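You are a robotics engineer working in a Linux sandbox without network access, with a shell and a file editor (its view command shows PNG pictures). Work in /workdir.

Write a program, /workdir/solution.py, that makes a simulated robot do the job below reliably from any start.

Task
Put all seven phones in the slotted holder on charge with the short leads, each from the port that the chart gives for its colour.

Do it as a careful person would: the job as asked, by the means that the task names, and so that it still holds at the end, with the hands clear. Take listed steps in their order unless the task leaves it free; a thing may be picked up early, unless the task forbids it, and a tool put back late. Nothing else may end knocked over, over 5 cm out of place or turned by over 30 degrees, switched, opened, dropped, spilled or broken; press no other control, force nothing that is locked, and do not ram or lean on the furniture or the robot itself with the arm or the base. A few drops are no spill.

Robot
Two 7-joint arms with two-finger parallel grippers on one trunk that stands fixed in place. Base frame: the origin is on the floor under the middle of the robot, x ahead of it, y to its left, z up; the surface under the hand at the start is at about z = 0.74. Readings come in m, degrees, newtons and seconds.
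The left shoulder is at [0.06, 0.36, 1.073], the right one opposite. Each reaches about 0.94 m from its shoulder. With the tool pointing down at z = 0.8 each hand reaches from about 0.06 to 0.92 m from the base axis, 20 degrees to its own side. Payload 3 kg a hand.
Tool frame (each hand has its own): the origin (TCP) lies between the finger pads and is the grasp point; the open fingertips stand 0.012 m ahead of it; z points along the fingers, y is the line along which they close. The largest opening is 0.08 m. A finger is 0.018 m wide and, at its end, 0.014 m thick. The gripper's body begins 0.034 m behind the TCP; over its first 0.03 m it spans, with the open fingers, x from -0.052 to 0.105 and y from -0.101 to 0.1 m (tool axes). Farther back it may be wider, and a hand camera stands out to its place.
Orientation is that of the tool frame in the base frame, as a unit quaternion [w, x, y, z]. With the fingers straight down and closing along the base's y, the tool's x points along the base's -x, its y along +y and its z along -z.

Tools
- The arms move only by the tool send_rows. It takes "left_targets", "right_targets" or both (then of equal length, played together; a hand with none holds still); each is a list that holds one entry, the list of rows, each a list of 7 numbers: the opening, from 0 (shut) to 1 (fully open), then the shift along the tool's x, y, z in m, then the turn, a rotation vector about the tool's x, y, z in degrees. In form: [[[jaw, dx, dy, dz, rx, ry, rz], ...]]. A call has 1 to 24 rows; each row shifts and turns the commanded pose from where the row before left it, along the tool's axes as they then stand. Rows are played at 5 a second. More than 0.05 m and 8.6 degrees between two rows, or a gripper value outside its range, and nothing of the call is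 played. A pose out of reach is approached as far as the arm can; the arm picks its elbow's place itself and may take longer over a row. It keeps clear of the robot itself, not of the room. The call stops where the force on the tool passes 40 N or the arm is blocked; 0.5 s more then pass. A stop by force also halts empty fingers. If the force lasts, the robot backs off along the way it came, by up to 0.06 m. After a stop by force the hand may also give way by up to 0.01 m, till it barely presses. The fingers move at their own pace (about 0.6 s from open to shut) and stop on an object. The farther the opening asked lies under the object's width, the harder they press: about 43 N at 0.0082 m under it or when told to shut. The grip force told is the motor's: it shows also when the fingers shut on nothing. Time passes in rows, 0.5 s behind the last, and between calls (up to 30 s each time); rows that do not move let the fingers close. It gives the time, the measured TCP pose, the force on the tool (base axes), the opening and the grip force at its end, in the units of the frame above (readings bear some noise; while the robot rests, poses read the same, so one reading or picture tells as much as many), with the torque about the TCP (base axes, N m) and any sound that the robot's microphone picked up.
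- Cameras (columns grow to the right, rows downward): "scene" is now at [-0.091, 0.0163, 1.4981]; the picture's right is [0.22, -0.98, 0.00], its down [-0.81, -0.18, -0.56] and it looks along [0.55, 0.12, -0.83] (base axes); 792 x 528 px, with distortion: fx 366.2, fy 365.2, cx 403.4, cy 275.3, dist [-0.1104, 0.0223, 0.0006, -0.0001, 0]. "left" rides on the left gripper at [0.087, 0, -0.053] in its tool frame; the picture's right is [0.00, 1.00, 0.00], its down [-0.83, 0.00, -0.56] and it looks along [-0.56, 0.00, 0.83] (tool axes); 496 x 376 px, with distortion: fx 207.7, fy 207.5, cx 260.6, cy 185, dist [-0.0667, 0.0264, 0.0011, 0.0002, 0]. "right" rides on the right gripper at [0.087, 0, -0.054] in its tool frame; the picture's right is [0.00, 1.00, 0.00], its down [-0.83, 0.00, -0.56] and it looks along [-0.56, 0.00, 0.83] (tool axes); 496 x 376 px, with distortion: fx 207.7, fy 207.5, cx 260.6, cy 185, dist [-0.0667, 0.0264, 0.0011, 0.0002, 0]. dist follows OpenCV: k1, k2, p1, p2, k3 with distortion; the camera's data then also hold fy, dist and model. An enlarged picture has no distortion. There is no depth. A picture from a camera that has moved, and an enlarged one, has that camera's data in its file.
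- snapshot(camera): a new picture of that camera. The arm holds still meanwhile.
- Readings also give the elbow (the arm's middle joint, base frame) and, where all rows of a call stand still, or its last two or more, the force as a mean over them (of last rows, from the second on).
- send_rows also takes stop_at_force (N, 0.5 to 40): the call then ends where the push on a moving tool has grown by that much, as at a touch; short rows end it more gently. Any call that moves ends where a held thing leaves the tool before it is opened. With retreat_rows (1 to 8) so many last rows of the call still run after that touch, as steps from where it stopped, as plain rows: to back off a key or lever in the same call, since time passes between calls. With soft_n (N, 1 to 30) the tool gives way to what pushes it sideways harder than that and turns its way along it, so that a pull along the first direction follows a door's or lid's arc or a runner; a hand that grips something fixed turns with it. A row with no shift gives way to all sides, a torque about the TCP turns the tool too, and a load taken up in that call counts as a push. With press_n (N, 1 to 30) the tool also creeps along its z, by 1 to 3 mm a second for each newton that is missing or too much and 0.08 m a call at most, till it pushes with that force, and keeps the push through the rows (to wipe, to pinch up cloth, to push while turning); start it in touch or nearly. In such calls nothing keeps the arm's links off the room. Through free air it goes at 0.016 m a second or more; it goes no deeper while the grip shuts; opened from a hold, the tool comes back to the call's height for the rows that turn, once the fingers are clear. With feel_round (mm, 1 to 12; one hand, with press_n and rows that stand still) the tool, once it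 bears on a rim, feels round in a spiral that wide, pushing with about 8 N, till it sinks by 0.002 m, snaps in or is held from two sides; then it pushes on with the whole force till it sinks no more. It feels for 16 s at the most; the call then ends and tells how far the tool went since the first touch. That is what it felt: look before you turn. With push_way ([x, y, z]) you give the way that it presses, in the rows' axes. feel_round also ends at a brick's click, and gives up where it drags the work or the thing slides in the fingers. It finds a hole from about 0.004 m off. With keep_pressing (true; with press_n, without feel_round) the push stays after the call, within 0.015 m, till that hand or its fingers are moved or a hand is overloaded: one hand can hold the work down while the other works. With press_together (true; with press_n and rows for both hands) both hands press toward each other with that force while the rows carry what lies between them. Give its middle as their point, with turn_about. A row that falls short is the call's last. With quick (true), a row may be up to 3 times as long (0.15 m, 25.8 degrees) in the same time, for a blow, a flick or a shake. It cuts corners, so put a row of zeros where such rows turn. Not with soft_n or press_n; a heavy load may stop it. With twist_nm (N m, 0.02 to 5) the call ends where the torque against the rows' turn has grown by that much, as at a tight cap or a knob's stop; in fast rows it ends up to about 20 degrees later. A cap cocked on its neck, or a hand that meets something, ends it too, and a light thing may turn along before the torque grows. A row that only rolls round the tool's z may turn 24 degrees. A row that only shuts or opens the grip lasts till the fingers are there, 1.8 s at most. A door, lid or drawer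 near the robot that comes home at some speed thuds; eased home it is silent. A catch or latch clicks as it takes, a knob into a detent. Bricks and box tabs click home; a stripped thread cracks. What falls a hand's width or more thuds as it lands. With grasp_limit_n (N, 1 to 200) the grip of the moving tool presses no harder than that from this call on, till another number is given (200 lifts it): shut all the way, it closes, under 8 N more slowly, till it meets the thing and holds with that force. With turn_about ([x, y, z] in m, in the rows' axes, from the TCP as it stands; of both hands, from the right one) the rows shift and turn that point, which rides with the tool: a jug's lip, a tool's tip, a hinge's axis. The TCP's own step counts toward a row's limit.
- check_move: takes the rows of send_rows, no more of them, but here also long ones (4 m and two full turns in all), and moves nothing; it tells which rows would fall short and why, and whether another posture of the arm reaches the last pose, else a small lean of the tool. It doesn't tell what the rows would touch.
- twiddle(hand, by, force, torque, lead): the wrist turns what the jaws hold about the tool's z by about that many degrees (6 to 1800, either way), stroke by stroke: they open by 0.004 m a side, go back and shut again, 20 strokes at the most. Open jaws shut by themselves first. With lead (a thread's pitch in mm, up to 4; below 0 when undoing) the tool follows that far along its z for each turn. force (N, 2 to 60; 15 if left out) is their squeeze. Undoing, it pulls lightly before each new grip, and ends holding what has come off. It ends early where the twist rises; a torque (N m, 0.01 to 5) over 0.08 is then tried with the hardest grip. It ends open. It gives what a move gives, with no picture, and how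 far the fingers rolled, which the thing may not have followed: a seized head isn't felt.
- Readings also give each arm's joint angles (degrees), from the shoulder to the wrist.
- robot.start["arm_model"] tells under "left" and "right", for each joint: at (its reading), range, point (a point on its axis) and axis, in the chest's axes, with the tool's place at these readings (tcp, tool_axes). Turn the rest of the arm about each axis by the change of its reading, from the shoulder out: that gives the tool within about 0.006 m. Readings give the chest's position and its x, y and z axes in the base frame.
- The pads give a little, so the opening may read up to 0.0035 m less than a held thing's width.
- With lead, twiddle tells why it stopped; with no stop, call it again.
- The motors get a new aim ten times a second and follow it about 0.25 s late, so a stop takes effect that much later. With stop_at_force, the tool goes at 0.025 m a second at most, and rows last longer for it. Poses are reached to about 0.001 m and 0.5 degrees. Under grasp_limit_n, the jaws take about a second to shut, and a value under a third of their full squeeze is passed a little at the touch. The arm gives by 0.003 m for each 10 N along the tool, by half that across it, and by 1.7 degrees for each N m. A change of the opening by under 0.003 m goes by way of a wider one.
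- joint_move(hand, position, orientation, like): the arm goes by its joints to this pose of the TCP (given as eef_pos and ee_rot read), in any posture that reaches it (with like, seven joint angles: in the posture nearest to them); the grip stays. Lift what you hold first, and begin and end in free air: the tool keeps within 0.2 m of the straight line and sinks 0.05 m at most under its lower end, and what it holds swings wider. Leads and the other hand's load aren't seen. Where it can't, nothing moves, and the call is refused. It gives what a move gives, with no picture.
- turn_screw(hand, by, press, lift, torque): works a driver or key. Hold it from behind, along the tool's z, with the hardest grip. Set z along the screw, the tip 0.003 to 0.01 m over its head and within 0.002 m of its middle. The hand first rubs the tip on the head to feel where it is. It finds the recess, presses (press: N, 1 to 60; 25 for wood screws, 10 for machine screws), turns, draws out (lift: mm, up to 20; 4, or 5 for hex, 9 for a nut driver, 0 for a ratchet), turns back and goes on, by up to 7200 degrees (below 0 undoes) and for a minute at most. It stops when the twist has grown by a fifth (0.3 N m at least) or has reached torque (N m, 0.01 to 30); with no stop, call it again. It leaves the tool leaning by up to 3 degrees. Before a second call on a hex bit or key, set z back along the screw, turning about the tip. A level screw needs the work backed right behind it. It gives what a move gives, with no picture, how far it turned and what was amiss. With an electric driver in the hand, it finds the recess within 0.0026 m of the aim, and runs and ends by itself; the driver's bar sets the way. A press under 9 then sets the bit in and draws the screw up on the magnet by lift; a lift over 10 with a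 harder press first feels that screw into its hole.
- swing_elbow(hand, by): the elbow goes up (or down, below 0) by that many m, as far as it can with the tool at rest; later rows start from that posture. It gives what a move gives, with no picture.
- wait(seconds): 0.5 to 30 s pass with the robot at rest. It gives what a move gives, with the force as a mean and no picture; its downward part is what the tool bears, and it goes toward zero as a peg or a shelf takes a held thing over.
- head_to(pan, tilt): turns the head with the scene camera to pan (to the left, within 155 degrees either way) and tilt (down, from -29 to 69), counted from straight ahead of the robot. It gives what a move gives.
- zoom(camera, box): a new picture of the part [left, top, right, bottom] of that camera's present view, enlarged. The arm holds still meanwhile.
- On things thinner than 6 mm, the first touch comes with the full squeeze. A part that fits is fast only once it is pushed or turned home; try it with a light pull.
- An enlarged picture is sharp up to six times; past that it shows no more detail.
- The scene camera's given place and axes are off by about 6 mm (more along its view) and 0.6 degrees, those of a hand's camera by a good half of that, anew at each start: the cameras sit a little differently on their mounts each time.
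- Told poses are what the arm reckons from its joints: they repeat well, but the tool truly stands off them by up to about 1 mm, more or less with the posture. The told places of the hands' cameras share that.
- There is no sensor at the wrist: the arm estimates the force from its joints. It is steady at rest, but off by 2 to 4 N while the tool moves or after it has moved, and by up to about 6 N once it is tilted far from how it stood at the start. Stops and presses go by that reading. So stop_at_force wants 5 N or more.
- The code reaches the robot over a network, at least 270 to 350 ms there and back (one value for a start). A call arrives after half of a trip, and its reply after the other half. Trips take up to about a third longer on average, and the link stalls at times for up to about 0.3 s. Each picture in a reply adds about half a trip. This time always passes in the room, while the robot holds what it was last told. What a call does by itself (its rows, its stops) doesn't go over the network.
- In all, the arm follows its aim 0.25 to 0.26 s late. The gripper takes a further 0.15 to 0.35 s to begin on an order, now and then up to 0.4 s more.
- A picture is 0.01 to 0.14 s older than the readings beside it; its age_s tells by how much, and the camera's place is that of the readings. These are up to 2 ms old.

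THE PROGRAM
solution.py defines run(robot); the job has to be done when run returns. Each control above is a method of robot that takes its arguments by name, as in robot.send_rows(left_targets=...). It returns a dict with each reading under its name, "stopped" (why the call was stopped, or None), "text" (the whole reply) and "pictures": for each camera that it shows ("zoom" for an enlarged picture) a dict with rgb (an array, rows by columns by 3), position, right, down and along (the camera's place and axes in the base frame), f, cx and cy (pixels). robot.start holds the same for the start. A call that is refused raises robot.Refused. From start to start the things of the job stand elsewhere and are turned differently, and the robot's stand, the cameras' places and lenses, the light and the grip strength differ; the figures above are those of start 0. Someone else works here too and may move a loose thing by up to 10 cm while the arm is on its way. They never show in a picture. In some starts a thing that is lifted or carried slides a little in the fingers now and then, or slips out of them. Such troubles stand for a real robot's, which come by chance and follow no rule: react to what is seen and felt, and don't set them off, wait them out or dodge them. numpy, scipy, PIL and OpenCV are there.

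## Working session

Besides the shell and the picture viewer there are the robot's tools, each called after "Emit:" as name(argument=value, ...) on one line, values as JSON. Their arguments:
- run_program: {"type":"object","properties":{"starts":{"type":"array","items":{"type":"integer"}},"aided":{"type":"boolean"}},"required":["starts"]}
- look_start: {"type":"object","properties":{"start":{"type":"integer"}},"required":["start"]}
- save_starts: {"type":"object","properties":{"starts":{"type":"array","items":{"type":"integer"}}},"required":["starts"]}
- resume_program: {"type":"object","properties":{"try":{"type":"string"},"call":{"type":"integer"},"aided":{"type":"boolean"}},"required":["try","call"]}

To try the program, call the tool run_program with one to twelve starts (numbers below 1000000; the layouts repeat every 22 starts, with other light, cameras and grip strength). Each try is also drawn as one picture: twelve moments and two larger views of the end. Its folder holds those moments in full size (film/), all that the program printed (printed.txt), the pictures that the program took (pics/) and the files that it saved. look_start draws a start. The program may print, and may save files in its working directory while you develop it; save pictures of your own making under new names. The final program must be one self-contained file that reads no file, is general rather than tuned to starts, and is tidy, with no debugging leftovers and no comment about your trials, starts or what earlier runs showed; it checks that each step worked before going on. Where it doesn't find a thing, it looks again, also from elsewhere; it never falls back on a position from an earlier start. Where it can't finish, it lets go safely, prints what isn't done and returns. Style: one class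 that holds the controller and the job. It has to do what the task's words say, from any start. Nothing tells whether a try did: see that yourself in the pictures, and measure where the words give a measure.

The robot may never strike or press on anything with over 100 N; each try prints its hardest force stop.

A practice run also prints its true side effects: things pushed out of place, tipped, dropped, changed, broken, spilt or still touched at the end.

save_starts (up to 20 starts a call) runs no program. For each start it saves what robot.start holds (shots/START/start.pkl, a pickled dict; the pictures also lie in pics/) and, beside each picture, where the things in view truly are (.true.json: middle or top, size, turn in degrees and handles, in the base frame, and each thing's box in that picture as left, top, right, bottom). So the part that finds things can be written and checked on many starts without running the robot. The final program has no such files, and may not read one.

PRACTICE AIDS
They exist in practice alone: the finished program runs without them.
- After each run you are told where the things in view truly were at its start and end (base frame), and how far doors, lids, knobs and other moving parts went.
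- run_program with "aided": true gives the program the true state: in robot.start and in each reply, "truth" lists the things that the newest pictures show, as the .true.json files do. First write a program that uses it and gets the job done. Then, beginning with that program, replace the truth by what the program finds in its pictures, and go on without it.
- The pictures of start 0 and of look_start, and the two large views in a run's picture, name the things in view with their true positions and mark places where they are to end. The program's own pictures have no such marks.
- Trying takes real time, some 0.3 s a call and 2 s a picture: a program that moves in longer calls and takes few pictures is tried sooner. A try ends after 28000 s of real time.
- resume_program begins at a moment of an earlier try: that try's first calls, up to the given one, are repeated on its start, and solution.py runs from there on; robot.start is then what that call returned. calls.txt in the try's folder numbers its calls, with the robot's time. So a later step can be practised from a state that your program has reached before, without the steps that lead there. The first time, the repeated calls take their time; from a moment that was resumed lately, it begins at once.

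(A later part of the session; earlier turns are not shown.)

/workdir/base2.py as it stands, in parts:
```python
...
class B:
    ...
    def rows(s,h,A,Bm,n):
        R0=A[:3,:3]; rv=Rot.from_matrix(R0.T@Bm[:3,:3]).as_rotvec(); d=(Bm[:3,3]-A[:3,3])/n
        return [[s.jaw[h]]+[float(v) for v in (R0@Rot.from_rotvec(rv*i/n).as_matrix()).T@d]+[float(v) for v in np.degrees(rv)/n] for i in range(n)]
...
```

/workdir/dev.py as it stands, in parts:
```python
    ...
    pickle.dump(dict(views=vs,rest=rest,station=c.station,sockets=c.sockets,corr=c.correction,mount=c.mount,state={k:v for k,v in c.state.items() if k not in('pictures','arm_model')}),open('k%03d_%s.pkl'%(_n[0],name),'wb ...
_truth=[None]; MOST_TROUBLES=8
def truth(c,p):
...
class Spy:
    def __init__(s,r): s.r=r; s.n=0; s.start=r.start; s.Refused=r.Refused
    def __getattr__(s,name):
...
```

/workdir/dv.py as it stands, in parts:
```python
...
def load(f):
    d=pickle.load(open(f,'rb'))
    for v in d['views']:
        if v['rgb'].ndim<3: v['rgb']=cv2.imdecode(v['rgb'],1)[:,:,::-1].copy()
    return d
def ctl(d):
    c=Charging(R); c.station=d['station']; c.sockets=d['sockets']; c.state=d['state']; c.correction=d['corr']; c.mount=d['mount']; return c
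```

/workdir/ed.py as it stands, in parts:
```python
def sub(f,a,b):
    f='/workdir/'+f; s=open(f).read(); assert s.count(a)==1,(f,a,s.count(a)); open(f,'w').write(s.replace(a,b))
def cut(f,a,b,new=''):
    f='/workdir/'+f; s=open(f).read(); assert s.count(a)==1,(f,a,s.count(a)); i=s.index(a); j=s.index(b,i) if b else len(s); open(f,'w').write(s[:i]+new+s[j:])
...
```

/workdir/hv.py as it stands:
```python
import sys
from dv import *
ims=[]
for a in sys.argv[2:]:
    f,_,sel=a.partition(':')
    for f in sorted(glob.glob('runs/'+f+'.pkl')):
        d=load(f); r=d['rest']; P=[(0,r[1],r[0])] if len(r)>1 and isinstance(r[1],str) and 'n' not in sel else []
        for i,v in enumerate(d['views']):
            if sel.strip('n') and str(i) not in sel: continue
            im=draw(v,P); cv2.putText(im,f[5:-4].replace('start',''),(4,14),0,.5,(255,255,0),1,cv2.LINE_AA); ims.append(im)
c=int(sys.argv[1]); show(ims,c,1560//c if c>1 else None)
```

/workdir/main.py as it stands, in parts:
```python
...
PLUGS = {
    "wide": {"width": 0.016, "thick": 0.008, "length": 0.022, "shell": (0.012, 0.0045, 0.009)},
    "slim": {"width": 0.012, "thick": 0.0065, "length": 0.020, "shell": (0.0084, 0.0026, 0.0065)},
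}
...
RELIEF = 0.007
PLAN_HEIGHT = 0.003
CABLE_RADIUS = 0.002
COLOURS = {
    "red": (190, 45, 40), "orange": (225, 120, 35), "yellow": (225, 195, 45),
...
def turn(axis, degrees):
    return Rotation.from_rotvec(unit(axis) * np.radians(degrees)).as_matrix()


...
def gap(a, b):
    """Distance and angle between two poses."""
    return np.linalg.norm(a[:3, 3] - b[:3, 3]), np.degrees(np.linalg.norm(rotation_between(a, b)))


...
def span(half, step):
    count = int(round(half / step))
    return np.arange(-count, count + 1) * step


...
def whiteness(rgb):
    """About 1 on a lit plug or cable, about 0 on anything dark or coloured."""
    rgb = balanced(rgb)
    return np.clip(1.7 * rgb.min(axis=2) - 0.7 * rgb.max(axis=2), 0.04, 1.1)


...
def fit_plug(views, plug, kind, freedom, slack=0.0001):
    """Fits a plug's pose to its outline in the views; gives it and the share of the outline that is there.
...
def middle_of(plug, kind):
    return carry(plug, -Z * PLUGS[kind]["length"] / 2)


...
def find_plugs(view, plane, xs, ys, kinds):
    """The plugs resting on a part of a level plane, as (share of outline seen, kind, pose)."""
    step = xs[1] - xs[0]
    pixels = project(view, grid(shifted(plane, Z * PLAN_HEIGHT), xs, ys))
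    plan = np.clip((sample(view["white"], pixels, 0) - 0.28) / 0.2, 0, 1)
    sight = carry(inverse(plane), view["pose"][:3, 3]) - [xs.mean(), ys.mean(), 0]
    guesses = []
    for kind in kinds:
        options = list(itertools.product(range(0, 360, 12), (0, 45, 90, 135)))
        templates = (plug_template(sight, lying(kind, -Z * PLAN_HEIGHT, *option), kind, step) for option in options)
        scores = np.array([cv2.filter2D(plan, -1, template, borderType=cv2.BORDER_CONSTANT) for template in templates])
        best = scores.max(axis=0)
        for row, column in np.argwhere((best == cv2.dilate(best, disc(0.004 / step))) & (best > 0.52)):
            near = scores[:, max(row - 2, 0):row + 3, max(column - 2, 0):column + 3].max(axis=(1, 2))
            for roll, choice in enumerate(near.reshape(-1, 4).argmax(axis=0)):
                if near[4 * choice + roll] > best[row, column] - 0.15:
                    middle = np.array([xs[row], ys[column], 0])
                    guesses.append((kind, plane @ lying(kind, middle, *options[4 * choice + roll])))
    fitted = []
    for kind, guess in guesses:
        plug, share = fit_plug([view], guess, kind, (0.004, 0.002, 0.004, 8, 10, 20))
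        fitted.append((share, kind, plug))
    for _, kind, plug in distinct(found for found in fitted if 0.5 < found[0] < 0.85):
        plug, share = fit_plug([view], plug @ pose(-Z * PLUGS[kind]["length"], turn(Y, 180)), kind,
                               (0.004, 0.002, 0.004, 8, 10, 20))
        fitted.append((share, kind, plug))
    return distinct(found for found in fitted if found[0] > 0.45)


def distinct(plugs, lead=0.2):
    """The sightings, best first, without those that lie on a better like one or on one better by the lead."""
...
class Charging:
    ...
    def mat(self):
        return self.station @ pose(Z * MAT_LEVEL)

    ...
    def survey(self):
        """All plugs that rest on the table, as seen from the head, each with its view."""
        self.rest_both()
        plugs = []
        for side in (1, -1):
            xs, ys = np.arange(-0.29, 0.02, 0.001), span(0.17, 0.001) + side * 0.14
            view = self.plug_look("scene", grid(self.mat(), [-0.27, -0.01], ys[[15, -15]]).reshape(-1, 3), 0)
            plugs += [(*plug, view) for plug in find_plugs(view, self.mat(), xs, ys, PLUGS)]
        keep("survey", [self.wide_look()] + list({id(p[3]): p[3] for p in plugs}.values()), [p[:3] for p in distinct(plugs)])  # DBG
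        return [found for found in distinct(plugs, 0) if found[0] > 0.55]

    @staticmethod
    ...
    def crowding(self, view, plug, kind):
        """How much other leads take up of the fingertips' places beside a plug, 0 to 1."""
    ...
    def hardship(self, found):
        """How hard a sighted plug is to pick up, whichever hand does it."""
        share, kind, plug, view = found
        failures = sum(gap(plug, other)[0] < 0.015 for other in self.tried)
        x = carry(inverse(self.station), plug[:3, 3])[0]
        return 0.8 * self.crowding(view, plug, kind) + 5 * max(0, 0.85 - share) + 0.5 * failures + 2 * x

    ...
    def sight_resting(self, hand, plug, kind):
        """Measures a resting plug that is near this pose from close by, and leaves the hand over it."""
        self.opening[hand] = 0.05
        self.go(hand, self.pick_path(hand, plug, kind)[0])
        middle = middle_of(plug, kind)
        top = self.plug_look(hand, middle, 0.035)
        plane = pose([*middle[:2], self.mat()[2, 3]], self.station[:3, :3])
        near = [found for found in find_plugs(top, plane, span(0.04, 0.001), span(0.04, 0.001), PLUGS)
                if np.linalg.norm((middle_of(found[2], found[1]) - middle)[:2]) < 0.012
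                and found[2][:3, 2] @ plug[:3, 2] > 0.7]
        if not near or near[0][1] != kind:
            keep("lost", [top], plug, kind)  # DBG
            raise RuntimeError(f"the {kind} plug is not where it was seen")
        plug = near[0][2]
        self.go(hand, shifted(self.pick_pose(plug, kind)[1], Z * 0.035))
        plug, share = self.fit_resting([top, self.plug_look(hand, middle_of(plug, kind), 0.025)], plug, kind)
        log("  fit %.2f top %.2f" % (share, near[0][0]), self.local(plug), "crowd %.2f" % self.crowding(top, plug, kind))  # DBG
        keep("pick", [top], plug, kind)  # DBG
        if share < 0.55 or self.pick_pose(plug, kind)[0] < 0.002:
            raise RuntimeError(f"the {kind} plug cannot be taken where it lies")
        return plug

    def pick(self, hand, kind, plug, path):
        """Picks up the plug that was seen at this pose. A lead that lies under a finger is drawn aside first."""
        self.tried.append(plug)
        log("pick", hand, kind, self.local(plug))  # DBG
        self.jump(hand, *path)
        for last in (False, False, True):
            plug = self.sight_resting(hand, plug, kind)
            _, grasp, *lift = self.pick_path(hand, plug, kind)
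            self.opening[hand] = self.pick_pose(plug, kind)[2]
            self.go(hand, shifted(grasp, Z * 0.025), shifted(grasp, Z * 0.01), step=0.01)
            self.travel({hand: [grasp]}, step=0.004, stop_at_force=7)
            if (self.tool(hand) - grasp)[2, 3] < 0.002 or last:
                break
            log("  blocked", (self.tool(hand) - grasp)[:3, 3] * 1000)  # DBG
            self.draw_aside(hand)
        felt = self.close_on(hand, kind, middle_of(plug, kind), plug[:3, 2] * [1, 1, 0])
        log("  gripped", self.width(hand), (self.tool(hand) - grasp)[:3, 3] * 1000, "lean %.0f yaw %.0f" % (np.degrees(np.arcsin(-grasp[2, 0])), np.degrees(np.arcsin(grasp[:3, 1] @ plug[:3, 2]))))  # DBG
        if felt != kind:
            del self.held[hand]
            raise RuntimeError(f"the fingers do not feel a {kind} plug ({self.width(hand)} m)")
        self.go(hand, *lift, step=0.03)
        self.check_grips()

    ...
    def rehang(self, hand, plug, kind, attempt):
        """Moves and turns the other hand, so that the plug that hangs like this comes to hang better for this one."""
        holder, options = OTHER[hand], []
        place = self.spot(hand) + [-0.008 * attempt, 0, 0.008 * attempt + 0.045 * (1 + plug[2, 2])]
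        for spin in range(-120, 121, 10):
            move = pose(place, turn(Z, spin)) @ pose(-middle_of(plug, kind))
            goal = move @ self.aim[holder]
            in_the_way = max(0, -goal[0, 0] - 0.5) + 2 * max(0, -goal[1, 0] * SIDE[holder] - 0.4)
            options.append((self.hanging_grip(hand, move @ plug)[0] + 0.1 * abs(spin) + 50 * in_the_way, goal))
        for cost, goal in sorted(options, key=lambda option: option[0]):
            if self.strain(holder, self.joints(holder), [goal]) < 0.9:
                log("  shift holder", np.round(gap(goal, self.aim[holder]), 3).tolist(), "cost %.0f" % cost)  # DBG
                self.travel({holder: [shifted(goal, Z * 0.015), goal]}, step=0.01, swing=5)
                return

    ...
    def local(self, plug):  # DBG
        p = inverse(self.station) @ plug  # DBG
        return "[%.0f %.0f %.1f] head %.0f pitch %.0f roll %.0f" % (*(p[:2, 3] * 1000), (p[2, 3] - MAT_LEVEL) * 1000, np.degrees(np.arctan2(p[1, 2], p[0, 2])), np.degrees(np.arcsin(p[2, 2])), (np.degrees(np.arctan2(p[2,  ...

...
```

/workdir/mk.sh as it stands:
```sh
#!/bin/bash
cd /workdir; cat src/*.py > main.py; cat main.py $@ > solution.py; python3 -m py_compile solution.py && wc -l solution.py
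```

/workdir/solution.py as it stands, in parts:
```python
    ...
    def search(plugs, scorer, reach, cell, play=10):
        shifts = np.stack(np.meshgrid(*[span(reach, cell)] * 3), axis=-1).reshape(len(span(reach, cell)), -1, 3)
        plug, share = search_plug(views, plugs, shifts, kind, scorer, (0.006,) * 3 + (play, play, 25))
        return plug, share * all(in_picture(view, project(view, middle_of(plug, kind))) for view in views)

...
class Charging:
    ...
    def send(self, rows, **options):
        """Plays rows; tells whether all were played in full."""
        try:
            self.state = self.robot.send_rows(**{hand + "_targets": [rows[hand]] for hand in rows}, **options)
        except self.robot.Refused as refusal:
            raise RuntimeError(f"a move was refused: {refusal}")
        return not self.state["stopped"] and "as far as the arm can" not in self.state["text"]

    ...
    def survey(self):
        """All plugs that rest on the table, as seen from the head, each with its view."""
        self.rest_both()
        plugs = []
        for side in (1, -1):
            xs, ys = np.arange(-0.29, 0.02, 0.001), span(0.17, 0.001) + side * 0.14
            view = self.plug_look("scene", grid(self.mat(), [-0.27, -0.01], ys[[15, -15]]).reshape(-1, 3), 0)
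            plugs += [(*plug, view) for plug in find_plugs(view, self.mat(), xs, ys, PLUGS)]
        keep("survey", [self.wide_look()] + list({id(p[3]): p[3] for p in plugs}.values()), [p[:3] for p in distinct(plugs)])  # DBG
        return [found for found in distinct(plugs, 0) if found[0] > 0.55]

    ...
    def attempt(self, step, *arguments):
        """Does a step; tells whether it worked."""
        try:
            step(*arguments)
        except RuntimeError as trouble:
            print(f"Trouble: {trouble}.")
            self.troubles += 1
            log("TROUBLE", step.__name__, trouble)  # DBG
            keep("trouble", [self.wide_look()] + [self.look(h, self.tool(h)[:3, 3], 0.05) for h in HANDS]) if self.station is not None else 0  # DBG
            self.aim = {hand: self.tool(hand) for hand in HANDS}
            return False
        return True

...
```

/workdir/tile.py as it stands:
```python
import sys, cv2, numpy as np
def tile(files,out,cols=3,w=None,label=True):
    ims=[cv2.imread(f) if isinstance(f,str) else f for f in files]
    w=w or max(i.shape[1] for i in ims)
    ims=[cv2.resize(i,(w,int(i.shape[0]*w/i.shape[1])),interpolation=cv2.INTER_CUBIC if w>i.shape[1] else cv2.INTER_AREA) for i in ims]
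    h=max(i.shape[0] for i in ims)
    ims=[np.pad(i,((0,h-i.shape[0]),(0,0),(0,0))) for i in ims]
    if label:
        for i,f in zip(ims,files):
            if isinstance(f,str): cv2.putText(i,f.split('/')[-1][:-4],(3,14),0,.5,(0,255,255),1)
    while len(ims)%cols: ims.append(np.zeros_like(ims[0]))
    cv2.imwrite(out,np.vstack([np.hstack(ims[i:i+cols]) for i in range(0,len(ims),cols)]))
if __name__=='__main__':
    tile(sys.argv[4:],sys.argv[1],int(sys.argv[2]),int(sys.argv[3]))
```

View /workdir/viz/a.png

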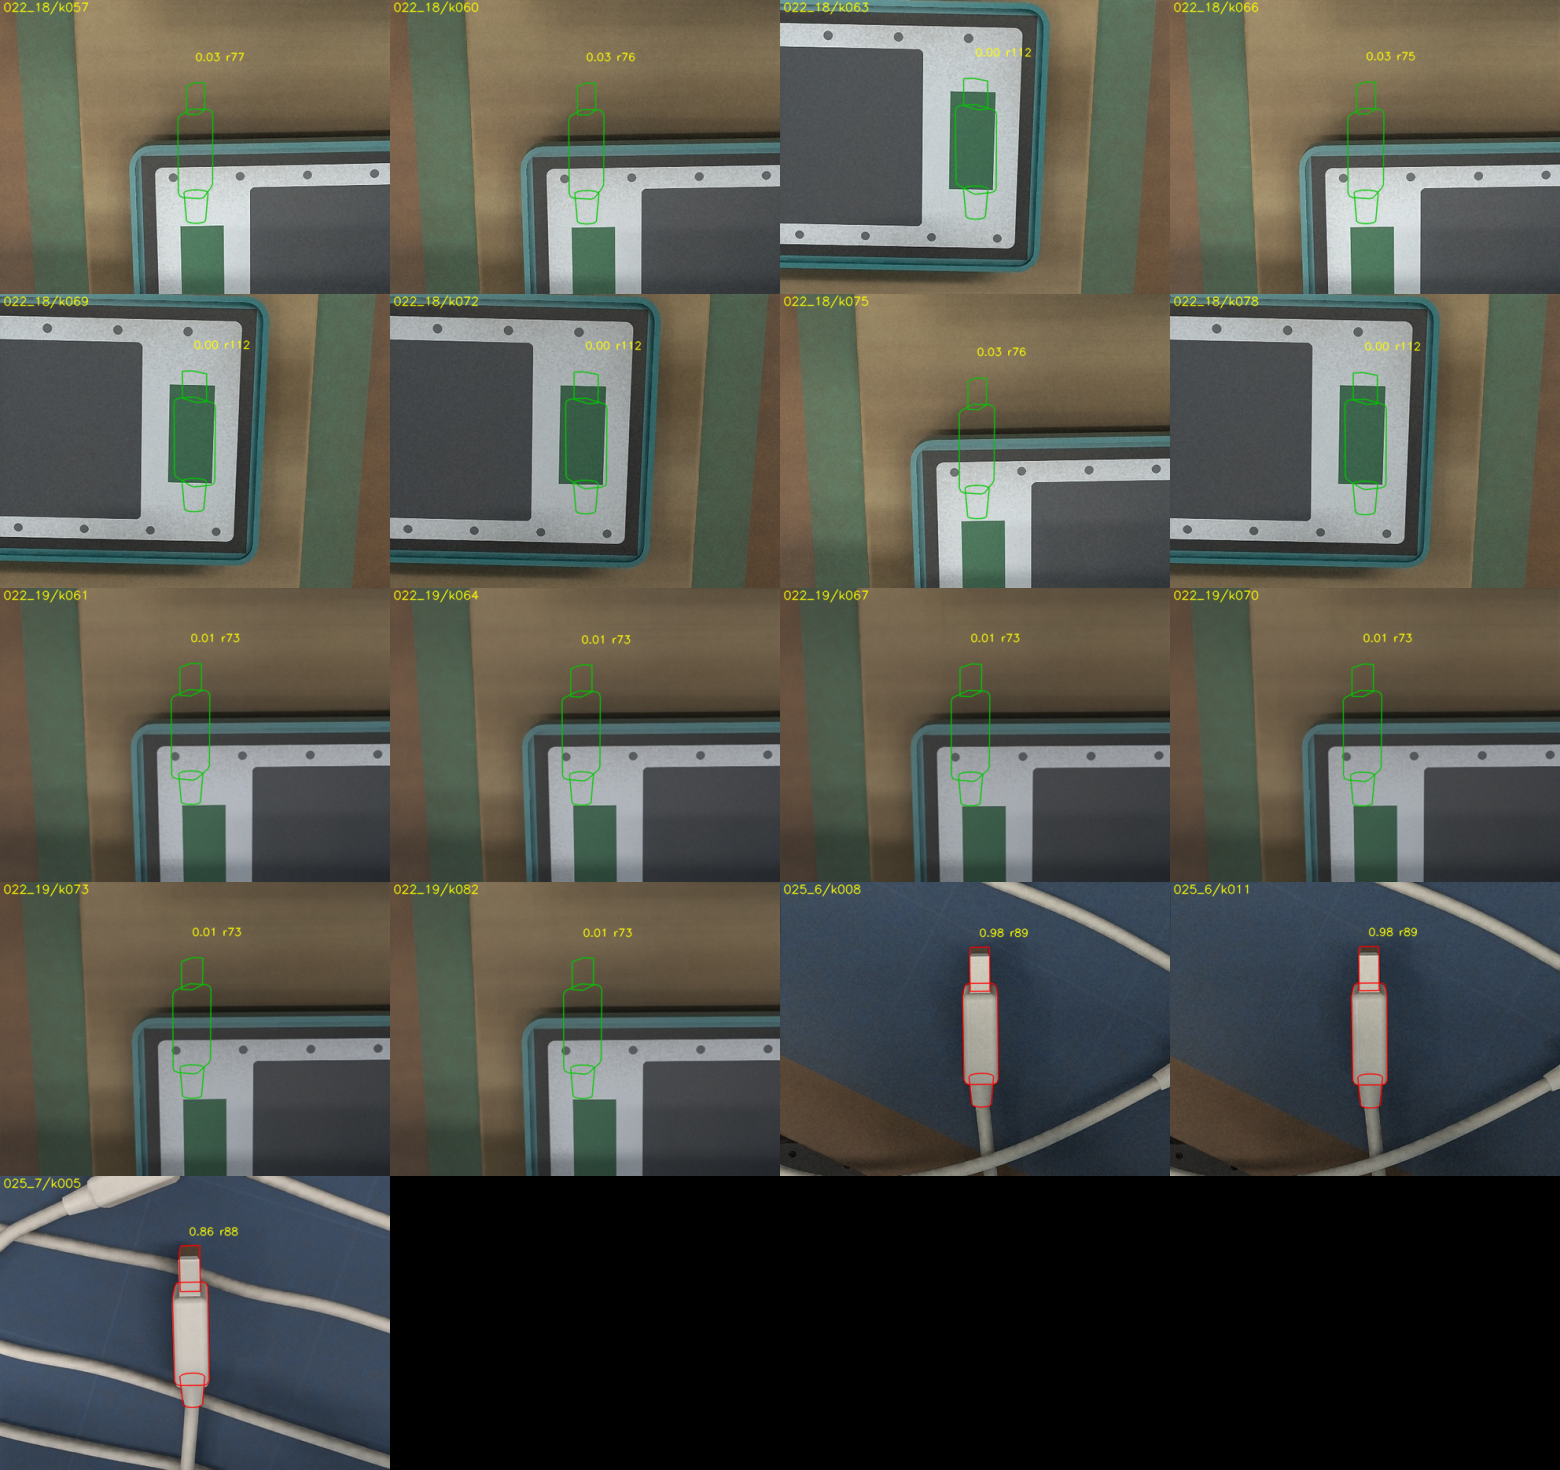

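```bash
cd /workdir; cat ed.py; cp main.py keep_025.py; cat > p9.py <<'E'
from ed import *
sub(A,"PLAN_HEIGHT = 0.003\n","PLAN_HEIGHT = 0.003\nRESTING_PLAY = (0.004, 0.002, 0.004, 8, 10, 20)\n")
sub(B,"fit_plug([view], guess, kind, (0.004, 0.002, 0.004, 8, 10, 20))","fit_plug([view], guess, kind, RESTING_PLAY)")
sub(B,"""turn(Y, 180)), kind,
                               (0.004, 0.002, 0.004, 8, 10, 20))""","turn(Y, 180)), kind, RESTING_PLAY)")
sub(E,"""            plugs += [(*plug, view) for plug in find_plugs(view, self.mat(), xs, ys, PLUGS)]
""","""            plugs += [(share - 0.1 * self.failures(kind, plug), kind, plug, view)
                      for share, kind, plug in find_plugs(view, self.mat(), xs, ys, PLUGS) if share > 0.55]
""")
sub(E,"""        return [found for found in distinct(plugs, 0) if found[0] > 0.55]
""","""        return distinct(plugs, 0)

    def failures(self, kind, plug):
        \"\"\"How often a plug that still lies like this has been tried.\"\"\"
        return sum(kind == name and gap(plug, other)[0] < 0.015 for name, other in self.tried)
""")
sub(E,"""        failures = sum(gap(plug, other)[0] < 0.015 for other in self.tried)
""","")
sub(E,"5 * max(0, 0.85 - share) + 0.5 * failures + 2 * x","5 * max(0, 0.85 - share) + 0.4 * self.failures(kind, plug) + 2 * x")
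sub(E,"self.tried.append(plug)","self.tried.append((kind, plug))")
cut(E,"        near = [found for found in find_plugs(top","        if not near or near[0][1]","""        refit, share = fit_plug([top], plug, kind, RESTING_PLAY)
        sightings = find_plugs(top, plane, span(0.04, 0.001), span(0.04, 0.001), PLUGS) + [(share, kind, refit)]
        near = [found for found in distinct(sightings) if found[0] > 0.45 and found[2][:3, 2] @ plug[:3, 2] > 0.7
                and np.linalg.norm((middle_of(found[2], found[1]) - middle)[:2]) < 0.012]
""")
E
python3 p9.py; ./mk.sh dev.py; sed -n '/def sight_resting/,/def pick(/p' src/e_leads.py; grep -n -B12 -A6 "0.0 m" runs/025_start4/log.txt
```

```text
def sub(f,a,b):
    f='/workdir/'+f; s=open(f).read(); assert s.count(a)==1,(f,a,s.count(a)); open(f,'w').write(s.replace(a,b))
def cut(f,a,b,new=''):
    f='/workdir/'+f; s=open(f).read(); assert s.count(a)==1,(f,a,s.count(a)); i=s.index(a); j=s.index(b,i) if b else len(s); open(f,'w').write(s[:i]+new+s[j:])
A,B,C,D,E=['src/%s.py'%n for n in ('a_head','b_plug','c_robot','d_station','e_leads')]
1781 solution.py
    def sight_resting(self, hand, plug, kind):
        """Measures a resting plug that is near this pose from close by, and leaves the hand over it."""
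        self.opening[hand] = 0.05
        self.go(hand, self.pick_path(hand, plug, kind)[0])
        middle = middle_of(plug, kind)
        top = self.plug_look(hand, middle, 0.035)
        plane = pose([*middle[:2], self.mat()[2, 3]], self.station[:3, :3])
        refit, share = fit_plug([top], plug, kind, RESTING_PLAY)
        sightings = find_plugs(top, plane, span(0.04, 0.001), span(0.04, 0.001), PLUGS) + [(share, kind, refit)]
        near = [found for found in distinct(sightings) if found[0] > 0.45 and found[2][:3, 2] @ plug[:3, 2] > 0.7
                and np.linalg.norm((middle_of(found[2], found[1]) - middle)[:2]) < 0.012]
        if not near or near[0][1] != kind:
            keep("lost", [top], plug, kind)  # DBG
            raise RuntimeError(f"the {kind} plug is not where it was seen")
        plug = near[0][2]
        self.go(hand, shifted(self.pick_pose(plug, kind)[1], Z * 0.035))
        plug, share = self.fit_resting([top, self.plug_look(hand, middle_of(plug, kind), 0.025)], plug, kind)
        log("  fit %.2f top %.2f" % (share, near[0][0]), self.local(plug), "crowd %.2f" % self.crowding(top, plug, kind))  # DBG
        keep("pick", [top], plug, kind)  # DBG
        if share < 0.55 or self.pick_pose(plug, kind)[0] < 0.002:
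            raise RuntimeError(f"the {kind} plug cannot be taken where it lies")
        return plug

    def pick(self, hand, kind, plug, path):
60-  304 #155 step 4 [] {}
61-  304 #158 choose 2.75 {'lw': 1.67, 'ls': 1.98, 'rw': 1.98, 'rs': 1.67}
62-  304 #158 pick left wide [-160 173 3.6] head 89 pitch -1 roll -1
63-  324 #164   fit 0.99 top 0.98 [-159 173 3.6] head 90 pitch 2 roll -0 crowd 0.00
64-  330 #167   gripped 0.0154 [-0.1 -0.2 -0.3] lean -0 yaw 0
65-  332 #168 step 4 [] {'l': ('wide', False)}
66-  342 #174   hang right slim 0.68 [87. 64. 54.] [-52.1 -37.9   8.7] tilt [-10.  -9.] twist -15 
67-  342 #174     truth [-1.   0.3  0.7] yaw -173.0 tilt 13
68-  352 #178   hang right slim 0.64 [84. 50. 60.] [-52.  -38.    7.4] tilt [-8. -8.] twist -5 
69-  352 #178     truth [-1.1  0.4  2. ] yaw -173.0 tilt 13
70-  352 #178   grip cost 10 True room 0.047 strain 0.36
71-  364 #181   taken 0.0 lean 55 True
72:  364 #181 TROUBLE advance the slim plug is not in the fingers (0.0 m)
73-  373 #187 step 4 [] {'l': ('wide', False)}
74-  381 #193   hang right slim 0.77 [81. 59. 91.] [-5.2 -1.8  0.4] tilt [ 2. -1.] twist -1 
75-  381 #193     truth [-2.   0.3  1.9] yaw -178.0 tilt 1
76-  387 #197   hang right slim 0.79 [80. 76. 85.] [-5.2 -1.8  0.8] tilt [ 2. -1.] twist 5 
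77-  387 #197     truth [-1.9  0.2  1.6] yaw -178.0 tilt 1
78-  387 #197   grip cost 5 True room 0.036 strain 0.48
```

```bash
cd /workdir; ls runs/025_start4/*.pkl | xargs -n1 basename | tr '\n' ' '; python3 - <<'E'
import glob,pickle
for f in sorted(glob.glob('runs/025_start4/k*.pkl')):
    d=pickle.load(open(f,'rb'))
    if 335<d['state']['t']<385: print(f,d['state']['t'])
E
```

```text
k001_survey.pkl k002_pick.pkl k003_trouble.pkl k004_survey.pkl k005_pick.pkl k006_trouble.pkl k007_survey.pkl k008_pick.pkl k009_hang.pkl k010_hang.pkl k011_hang.pkl k012_hang.pkl k013_hang.pkl k014_inspect.pkl k015_inspect.pkl k016_survey.pkl k017_pick.pkl k018_hang.pkl k019_hang.pkl k020_trouble.pkl k021_hang.pkl k022_hang.pkl k023_hang.pkl k024_hang.pkl k025_trouble.pkl k026_hang.pkl k027_hang.pkl k028_inspect.pkl k029_inspect.pkl k030_end.pkl runs/025_start4/k018_hang.pkl 342.4
runs/025_start4/k019_hang.pkl 351.9
runs/025_start4/k020_trouble.pkl 363.9
runs/025_start4/k021_hang.pkl 381.3
```

```bash
cd /workdir; python3 hv.py 3 '025_start4/k019*' '025_start4/k020*' '025_start4/k021*'; sed -n 165,190p runs/025_start4/moves.txt | cut -c1-200 | head -5; grep -n "^1[678][0-9] " runs/025_start4/moves.txt | cut -c1-190
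```

```text
260 504.8 send_ l n8 p[0.559, 0.066, 0.83] q[-40, 70, 72, 134, -140, 74, 111] F[1.4, 2.8, -2.6] w0.0073 stopped in row 8 (left hand): the force on the tool changed by as much as was asked; the command
261 508.6 send_ l n3 p[0.559, 0.066, 0.827] q[-39, 70, 71, 134, -141, 75, 113] F[1.2, 2.3, -1.6] w0.0073 stopped in row 3 (left hand): it sank and bears again, or is held from two sides; the commanded
262 510.6 send_ l n1 p[0.559, 0.066, 0.827] q[-39, 70, 71, 134, -141, 75, 113] F[0.7, 2.5, -2.5] w0.0163  
263 512.2 send_ l n3 p[0.5, 0.066, 0.896] q[-46, 66, 84, 145, -130, 79, 111] F[0.2, 3.1, -1.4] w0.0163  (6 78) 
264 514.1 joint l n0 p[0.485, 0.065, 0.907] q[-46, 45, 84, 139, -93, 54, 100] F[0.3, 1.2, -1.0] w0.0163  
103:160 320.1 joint l n0 p[0.409, 0.203, 0.828] q[-54, 52, 80, 145, -76, 77, -7] F[1.0, 0.6, 0.1] w0.0163  
104:161 321.6 send_ l n1 p[0.409, 0.203, 0.828] q[-54, 52, 80, 145, -76, 77, -7] F[1.2, 0.8, 0.0] w0.0502  
105:163 324.2 send_ l n3 p[0.41, 0.227, 0.789] q[-70, 61, 73, 151, -89, 57, -14] F[0.4, -0.3, -0.8] w0.0502  (7 57) 
106:165 326.8 send_ l n4 p[0.411, 0.228, 0.763] q[-67, 62, 68, 149, -93, 56, -12] F[0.8, 0.2, -0.3] w0.0222  (1 56) 
107:166 328.2 send_ l n3 p[0.411, 0.227, 0.753] q[-66, 63, 66, 149, -95, 55, -12] F[1.4, 1.2, 0.1] w0.0222  (1 55) 
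108:167 329.8 send_ l n1 p[0.41, 0.227, 0.753] q[-66, 63, 66, 149, -95, 55, -12] F[1.3, 1.3, -0.1] w0.0154  
109:168 331.6 send_ l n5 p[0.404, 0.228, 0.874] q[-81, 59, 91, 155, -75, 63, -20] F[1.5, 1.4, -0.4] w0.0154  (6 56) 
110:169 335.0 send_ l n12 p[0.488, 0.05, 1.161] q[-43, 59, 112, 108, -53, 98, -106] F[1.8, 0.9, -1.0] w0.0154  (8 66) 
111:170 338.5 joint r n0 p[0.431, -0.08, 0.931] q[23, -4, 12, 149, 49, 28, -97] F[0.0, 0.8, 1.1] w0.0156  
112:171 342.4 wait  
113:175 351.9 wait  
114:179 360.7 send_ r n5 p[0.385, -0.03, 0.854] q[23, 12, 13, 146, 91, 40, -137] F[2.2, -0.3, 0.0] w0.0356  (11 29) 
115:180 362.4 send_ r n4 p[0.382, 0.004, 0.839] q[25, 16, 15, 141, 94, 38, -137] F[0.8, 0.7, 0.5] w0.0356  (1 37) 
116:181 363.9 send_ r n1 p[0.382, 0.004, 0.838] q[25, 17, 15, 141, 94, 38, -137] F[1.1, 0.6, 0.2] w0.0000  
117:185 367.2 send_ r n1 p[0.382, 0.004, 0.838] q[25, 17, 15, 141, 94, 38, -137] F[1.2, 0.6, 0.2] w0.0121  
118:186 368.6 send_ r n3 p[0.368, -0.025, 0.914] q[24, 0, 15, 150, 86, 42, -125] F[2.6, 0.2, 1.0] w0.0121  (6 41) 
119:187 372.8 joint r n0 p[0.45, -0.35, 1.08] q[5, -28, -3, 146, -2, 63, 3] F[-0.2, -1.0, 0.5] w0.0121  
120:188 373.9 send_ l n1 p[0.488, 0.049, 1.161] q[-42, 58, 112, 107, -53, 98, -106] F[0.8, 1.8, -0.6] w0.0152  
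121:189 377.4 joint r n0 p[0.431, -0.08, 0.93] q[24, -3, 12, 149, 49, 28, -97] F[1.3, 0.1, -0.3] w0.0121  
```

View /workdir/viz/a.png

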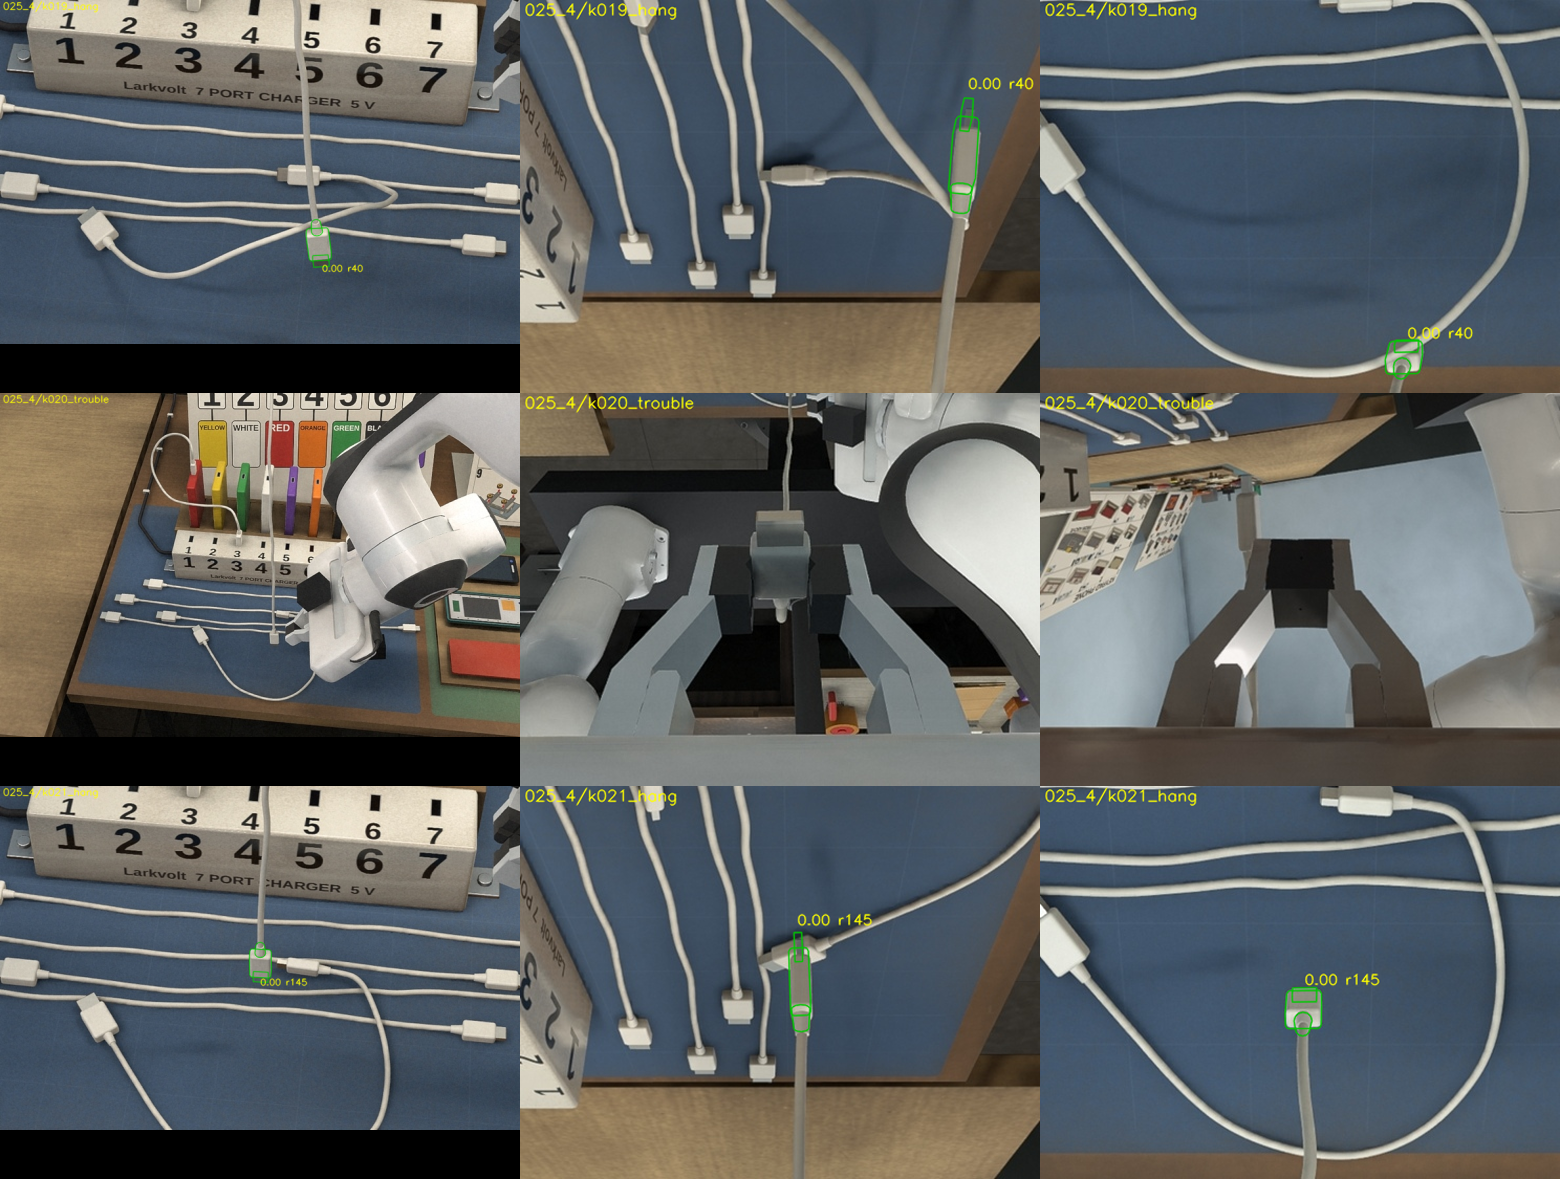

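```bash
cd /workdir; cat > p10.py <<'E'
from ed import *
cut(C,"""        try:
            self.state = self.robot.send_rows""","        return not self.state[\"stopped\"]","""        self.state = self.robot.send_rows(**{hand + "_targets": [rows[hand]] for hand in rows}, **options)
""")
sub(C,"except self.robot.Refused as refusal:","except self.robot.Refused:")
sub(C,"""                raise RuntimeError(f"a move was refused: {refusal}")
""","""                raise
""")
sub(E,"except RuntimeError as trouble:","except (RuntimeError, self.robot.Refused) as trouble:")
E
python3 p10.py; sed -i 's/MOST_TROUBLES=8/MOST_TROUBLES=14/' dev.py
cat > mkfinal.py <<'E'
import glob,re,ast,sys
s=''.join(open(f).read() for f in sorted(glob.glob('/workdir/src/*.py')))
s=''.join(l for l in s.splitlines(True) if not l.rstrip().endswith('# DBG'))
s=re.sub(r'\n\n\n+(?=    \S)','\n\n',s)
out=sys.argv[1] if len(sys.argv)>1 else '/workdir/solution.py'
open(out,'w').write(s)
t=ast.parse(s)
for i,l in enumerate(s.splitlines(),1):
    if len(l)>120: print('long',i,len(l),l.strip()[:60])
names=[n.id for n in ast.walk(t) if isinstance(n,ast.Name) and isinstance(n.ctx,ast.Load)]+[n.attr for n in ast.walk(t) if isinstance(n,ast.Attribute) and isinstance(n.ctx,ast.Load)]
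for n in ast.walk(t):
    if isinstance(n,ast.FunctionDef):
        if n.name not in names and n.name!='__init__': print('unused def',n.name)
        st={x.id for x in ast.walk(n) if isinstance(x,ast.Name) and isinstance(x.ctx,ast.Store)}|{a.arg for a in n.args.args}
        ld={x.id for x in ast.walk(n) if isinstance(x,ast.Name) and isinstance(x.ctx,ast.Load)}
        for v in st-ld-{'_','self'}: print('unused var',n.name,v)
for n in t.body:
    if isinstance(n,ast.Assign):
        for x in ast.walk(n.targets[0]):
            if isinstance(x,ast.Name) and x.id not in names: print('unused const',x.id)
for w in ('log','keep','truth','local','wide_look','pickle','open'):
    if re.search(r'(?<![\w.])%s\('%w,s) or 'self.%s('%w in s: print('LEFT',w)
print(len(s.splitlines()),'lines')
E
python3 mkfinal.py /tmp/final.py; python3 -m pyflakes /tmp/final.py 2>&1 | head
```

```text
long 1160 121 return 0.8 * self.crowding(view, plug, kind) + 5 * max(0, 0.
unused var rehang cost
1682 lines
python3.13: No module named pyflakes
```

```bash
cd /workdir; cat > p11.py <<'E'
from ed import *
sub(E,"""        return 0.8 * self.crowding(view, plug, kind) + 5 * max(0, 0.85 - share) + 0.4 * self.failures(kind, plug) + 2 * x
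""","""        doubt = 5 * max(0, 0.85 - share) + 0.4 * self.failures(kind, plug)
        return 0.8 * self.crowding(view, plug, kind) + doubt + 2 * x
""")
sub(E,"for cost, goal in sorted(options, key=lambda option: option[0]):","for _, goal in sorted(options, key=lambda option: option[0]):")
sub(E,'"cost %.0f" % cost)  # DBG\n                self.travel','"cost %.0f" % _)  # DBG\n                self.travel')
E
python3 p11.py; python3 mkfinal.py /tmp/final.py; ./mk.sh dev.py; cat > t52.py <<'E'
from dv import *
import main
main.log=lambda *a:print(*a); main.keep=lambda *a:0
d=load('runs/025_start6/k007_survey.pkl'); c=ctl(d)
V=[v for v in d['views'][1:]]
for v in V: v['white']=whiteness(v['rgb'])
it=iter(V*9)
c.rest_both=lambda:0; c.plug_look=lambda *a:next(it); c.wide_look=lambda:0
for k in range(3):
    S=c.survey(); print([(round(s,2),k,c.local(p)[:12],round(c.hardship((s,k,p,v)),2)) for s,k,p,v in S])
    c.tried+=[(S[0][1],S[0][2])]
d=load('runs/025_start7/k005_lost.pkl'); c=ctl(d); top=d['views'][0]; top['white']=whiteness(top['rgb'])
c.go=lambda *a:0; c.plug_look=lambda *a:top
c.sight_resting('right',*d['rest'])
E
python3 t52.py
```

```text
1683 lines
1779 solution.py
[(0.98, 'slim', '[-169 -223 2', np.float64(-0.34)), (0.98, 'slim', '[-135 -173 2', np.float64(0.53)), (0.97, 'wide', '[-45 163 3.7', np.float64(0.61)), (0.96, 'slim', '[-119 -237 3', np.float64(-0.24)), (0.95, 'wide', '[-135 217 3.', np.float64(-0.22)), (0.95, 'slim', '[-65 -226 3.', np.float64(-0.13)), (0.95, 'slim', '[-59 -16 5.6', np.float64(0.68)), (0.95, 'slim', '[-91 -159 3.', np.float64(0.11)), (0.95, 'wide', '[-97 230 3.5', np.float64(-0.0)), (0.94, 'slim', '[-176 -26 3.', np.float64(0.45)), (0.94, 'wide', '[-173 167 3.', np.float64(-0.35)), (0.93, 'wide', '[-198 39 6.8', np.float64(-0.4)),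 (0.89, 'wide', '[-120 153 3.', np.float64(0.56)), (0.82, 'wide', '[-62 86 3.8]', np.float64(0.42)), (0.59, 'slim', '[-24 -304 5.', np.float64(2.05))]
[(np.float64(0.98), 'slim', '[-135 -173 2', np.float64(0.53)), (0.97, 'wide', '[-45 163 3.7', np.float64(0.61)), (np.float64(0.96), 'slim', '[-119 -237 3', np.float64(-0.24)), (0.95, 'wide', '[-135 217 3.', np.float64(-0.22)), (np.float64(0.95), 'slim', '[-65 -226 3.', np.float64(-0.13)), (np.float64(0.95), 'slim', '[-59 -16 5.6', np.float64(0.68)), (np.float64(0.95), 'slim', '[-91 -159 3.', np.float64(0.11)), (0.95, 'wide', '[-97 230 3.5', np.float64(-0.0)), (np.float64(0.94), 'slim', '[-176 -26 3.', np.float64(0.45)), (0.94, 'wide', '[-173 167 3.', np.float64(-0.35)), (0.93, 'wide', '[-198 39 6.8', np.float64(-0.4)), (0.89, 'wide', '[-120 153 3.', np.float64(0.56)), (np.float64(0.88), 'slim', '[-169 -223 2', np.float64(0.06)), (0.82, 'wide', '[-62 86 3.8]', np.float64(0.42)), (np.float64(0.59), 'slim', '[-24 -304 5.', np.float64(2.05))]
[(0.97, 'wide', '[-45 163 3.7', np.float64(0.61)), (np.float64(0.96), 'slim', '[-119 -237 3', np.float64(-0.24)), (0.95, 'wide', '[-135 217 3.', np.float64(-0.22)), (np.float64(0.95), 'slim', '[-65 -226 3.', np.float64(-0.13)), (np.float64(0.95), 'slim', '[-59 -16 5.6', np.float64(0.68)), (np.float64(0.95), 'slim', '[-91 -159 3.', np.float64(0.11)), (0.95, 'wide', '[-97 230 3.5', np.float64(-0.0)), (np.float64(0.94), 'slim', '[-176 -26 3.', np.float64(0.45)), (0.94, 'wide', '[-173 167 3.', np.float64(-0.35)), (0.93, 'wide', '[-198 39 6.8', np.float64(-0.4)), (0.89, 'wide', '[-120 153 3.', np.float64(0.56)), (np.float64(0.88), 'slim', '[-169 -223 2', np.float64(0.06)), (np.float64(0.88), 'slim', '[-135 -173 2', np.float64(0.93)), (0.82, 'wide', '[-62 86 3.8]', np.float64(0.42)), (np.float64(0.59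), 'slim', '[-24 -304 5.', np.float64(2.05))]
  fit 0.87 top 0.86 [-111 -60 9.0] head 19 pitch 2 roll 88 crowd 1.00
```

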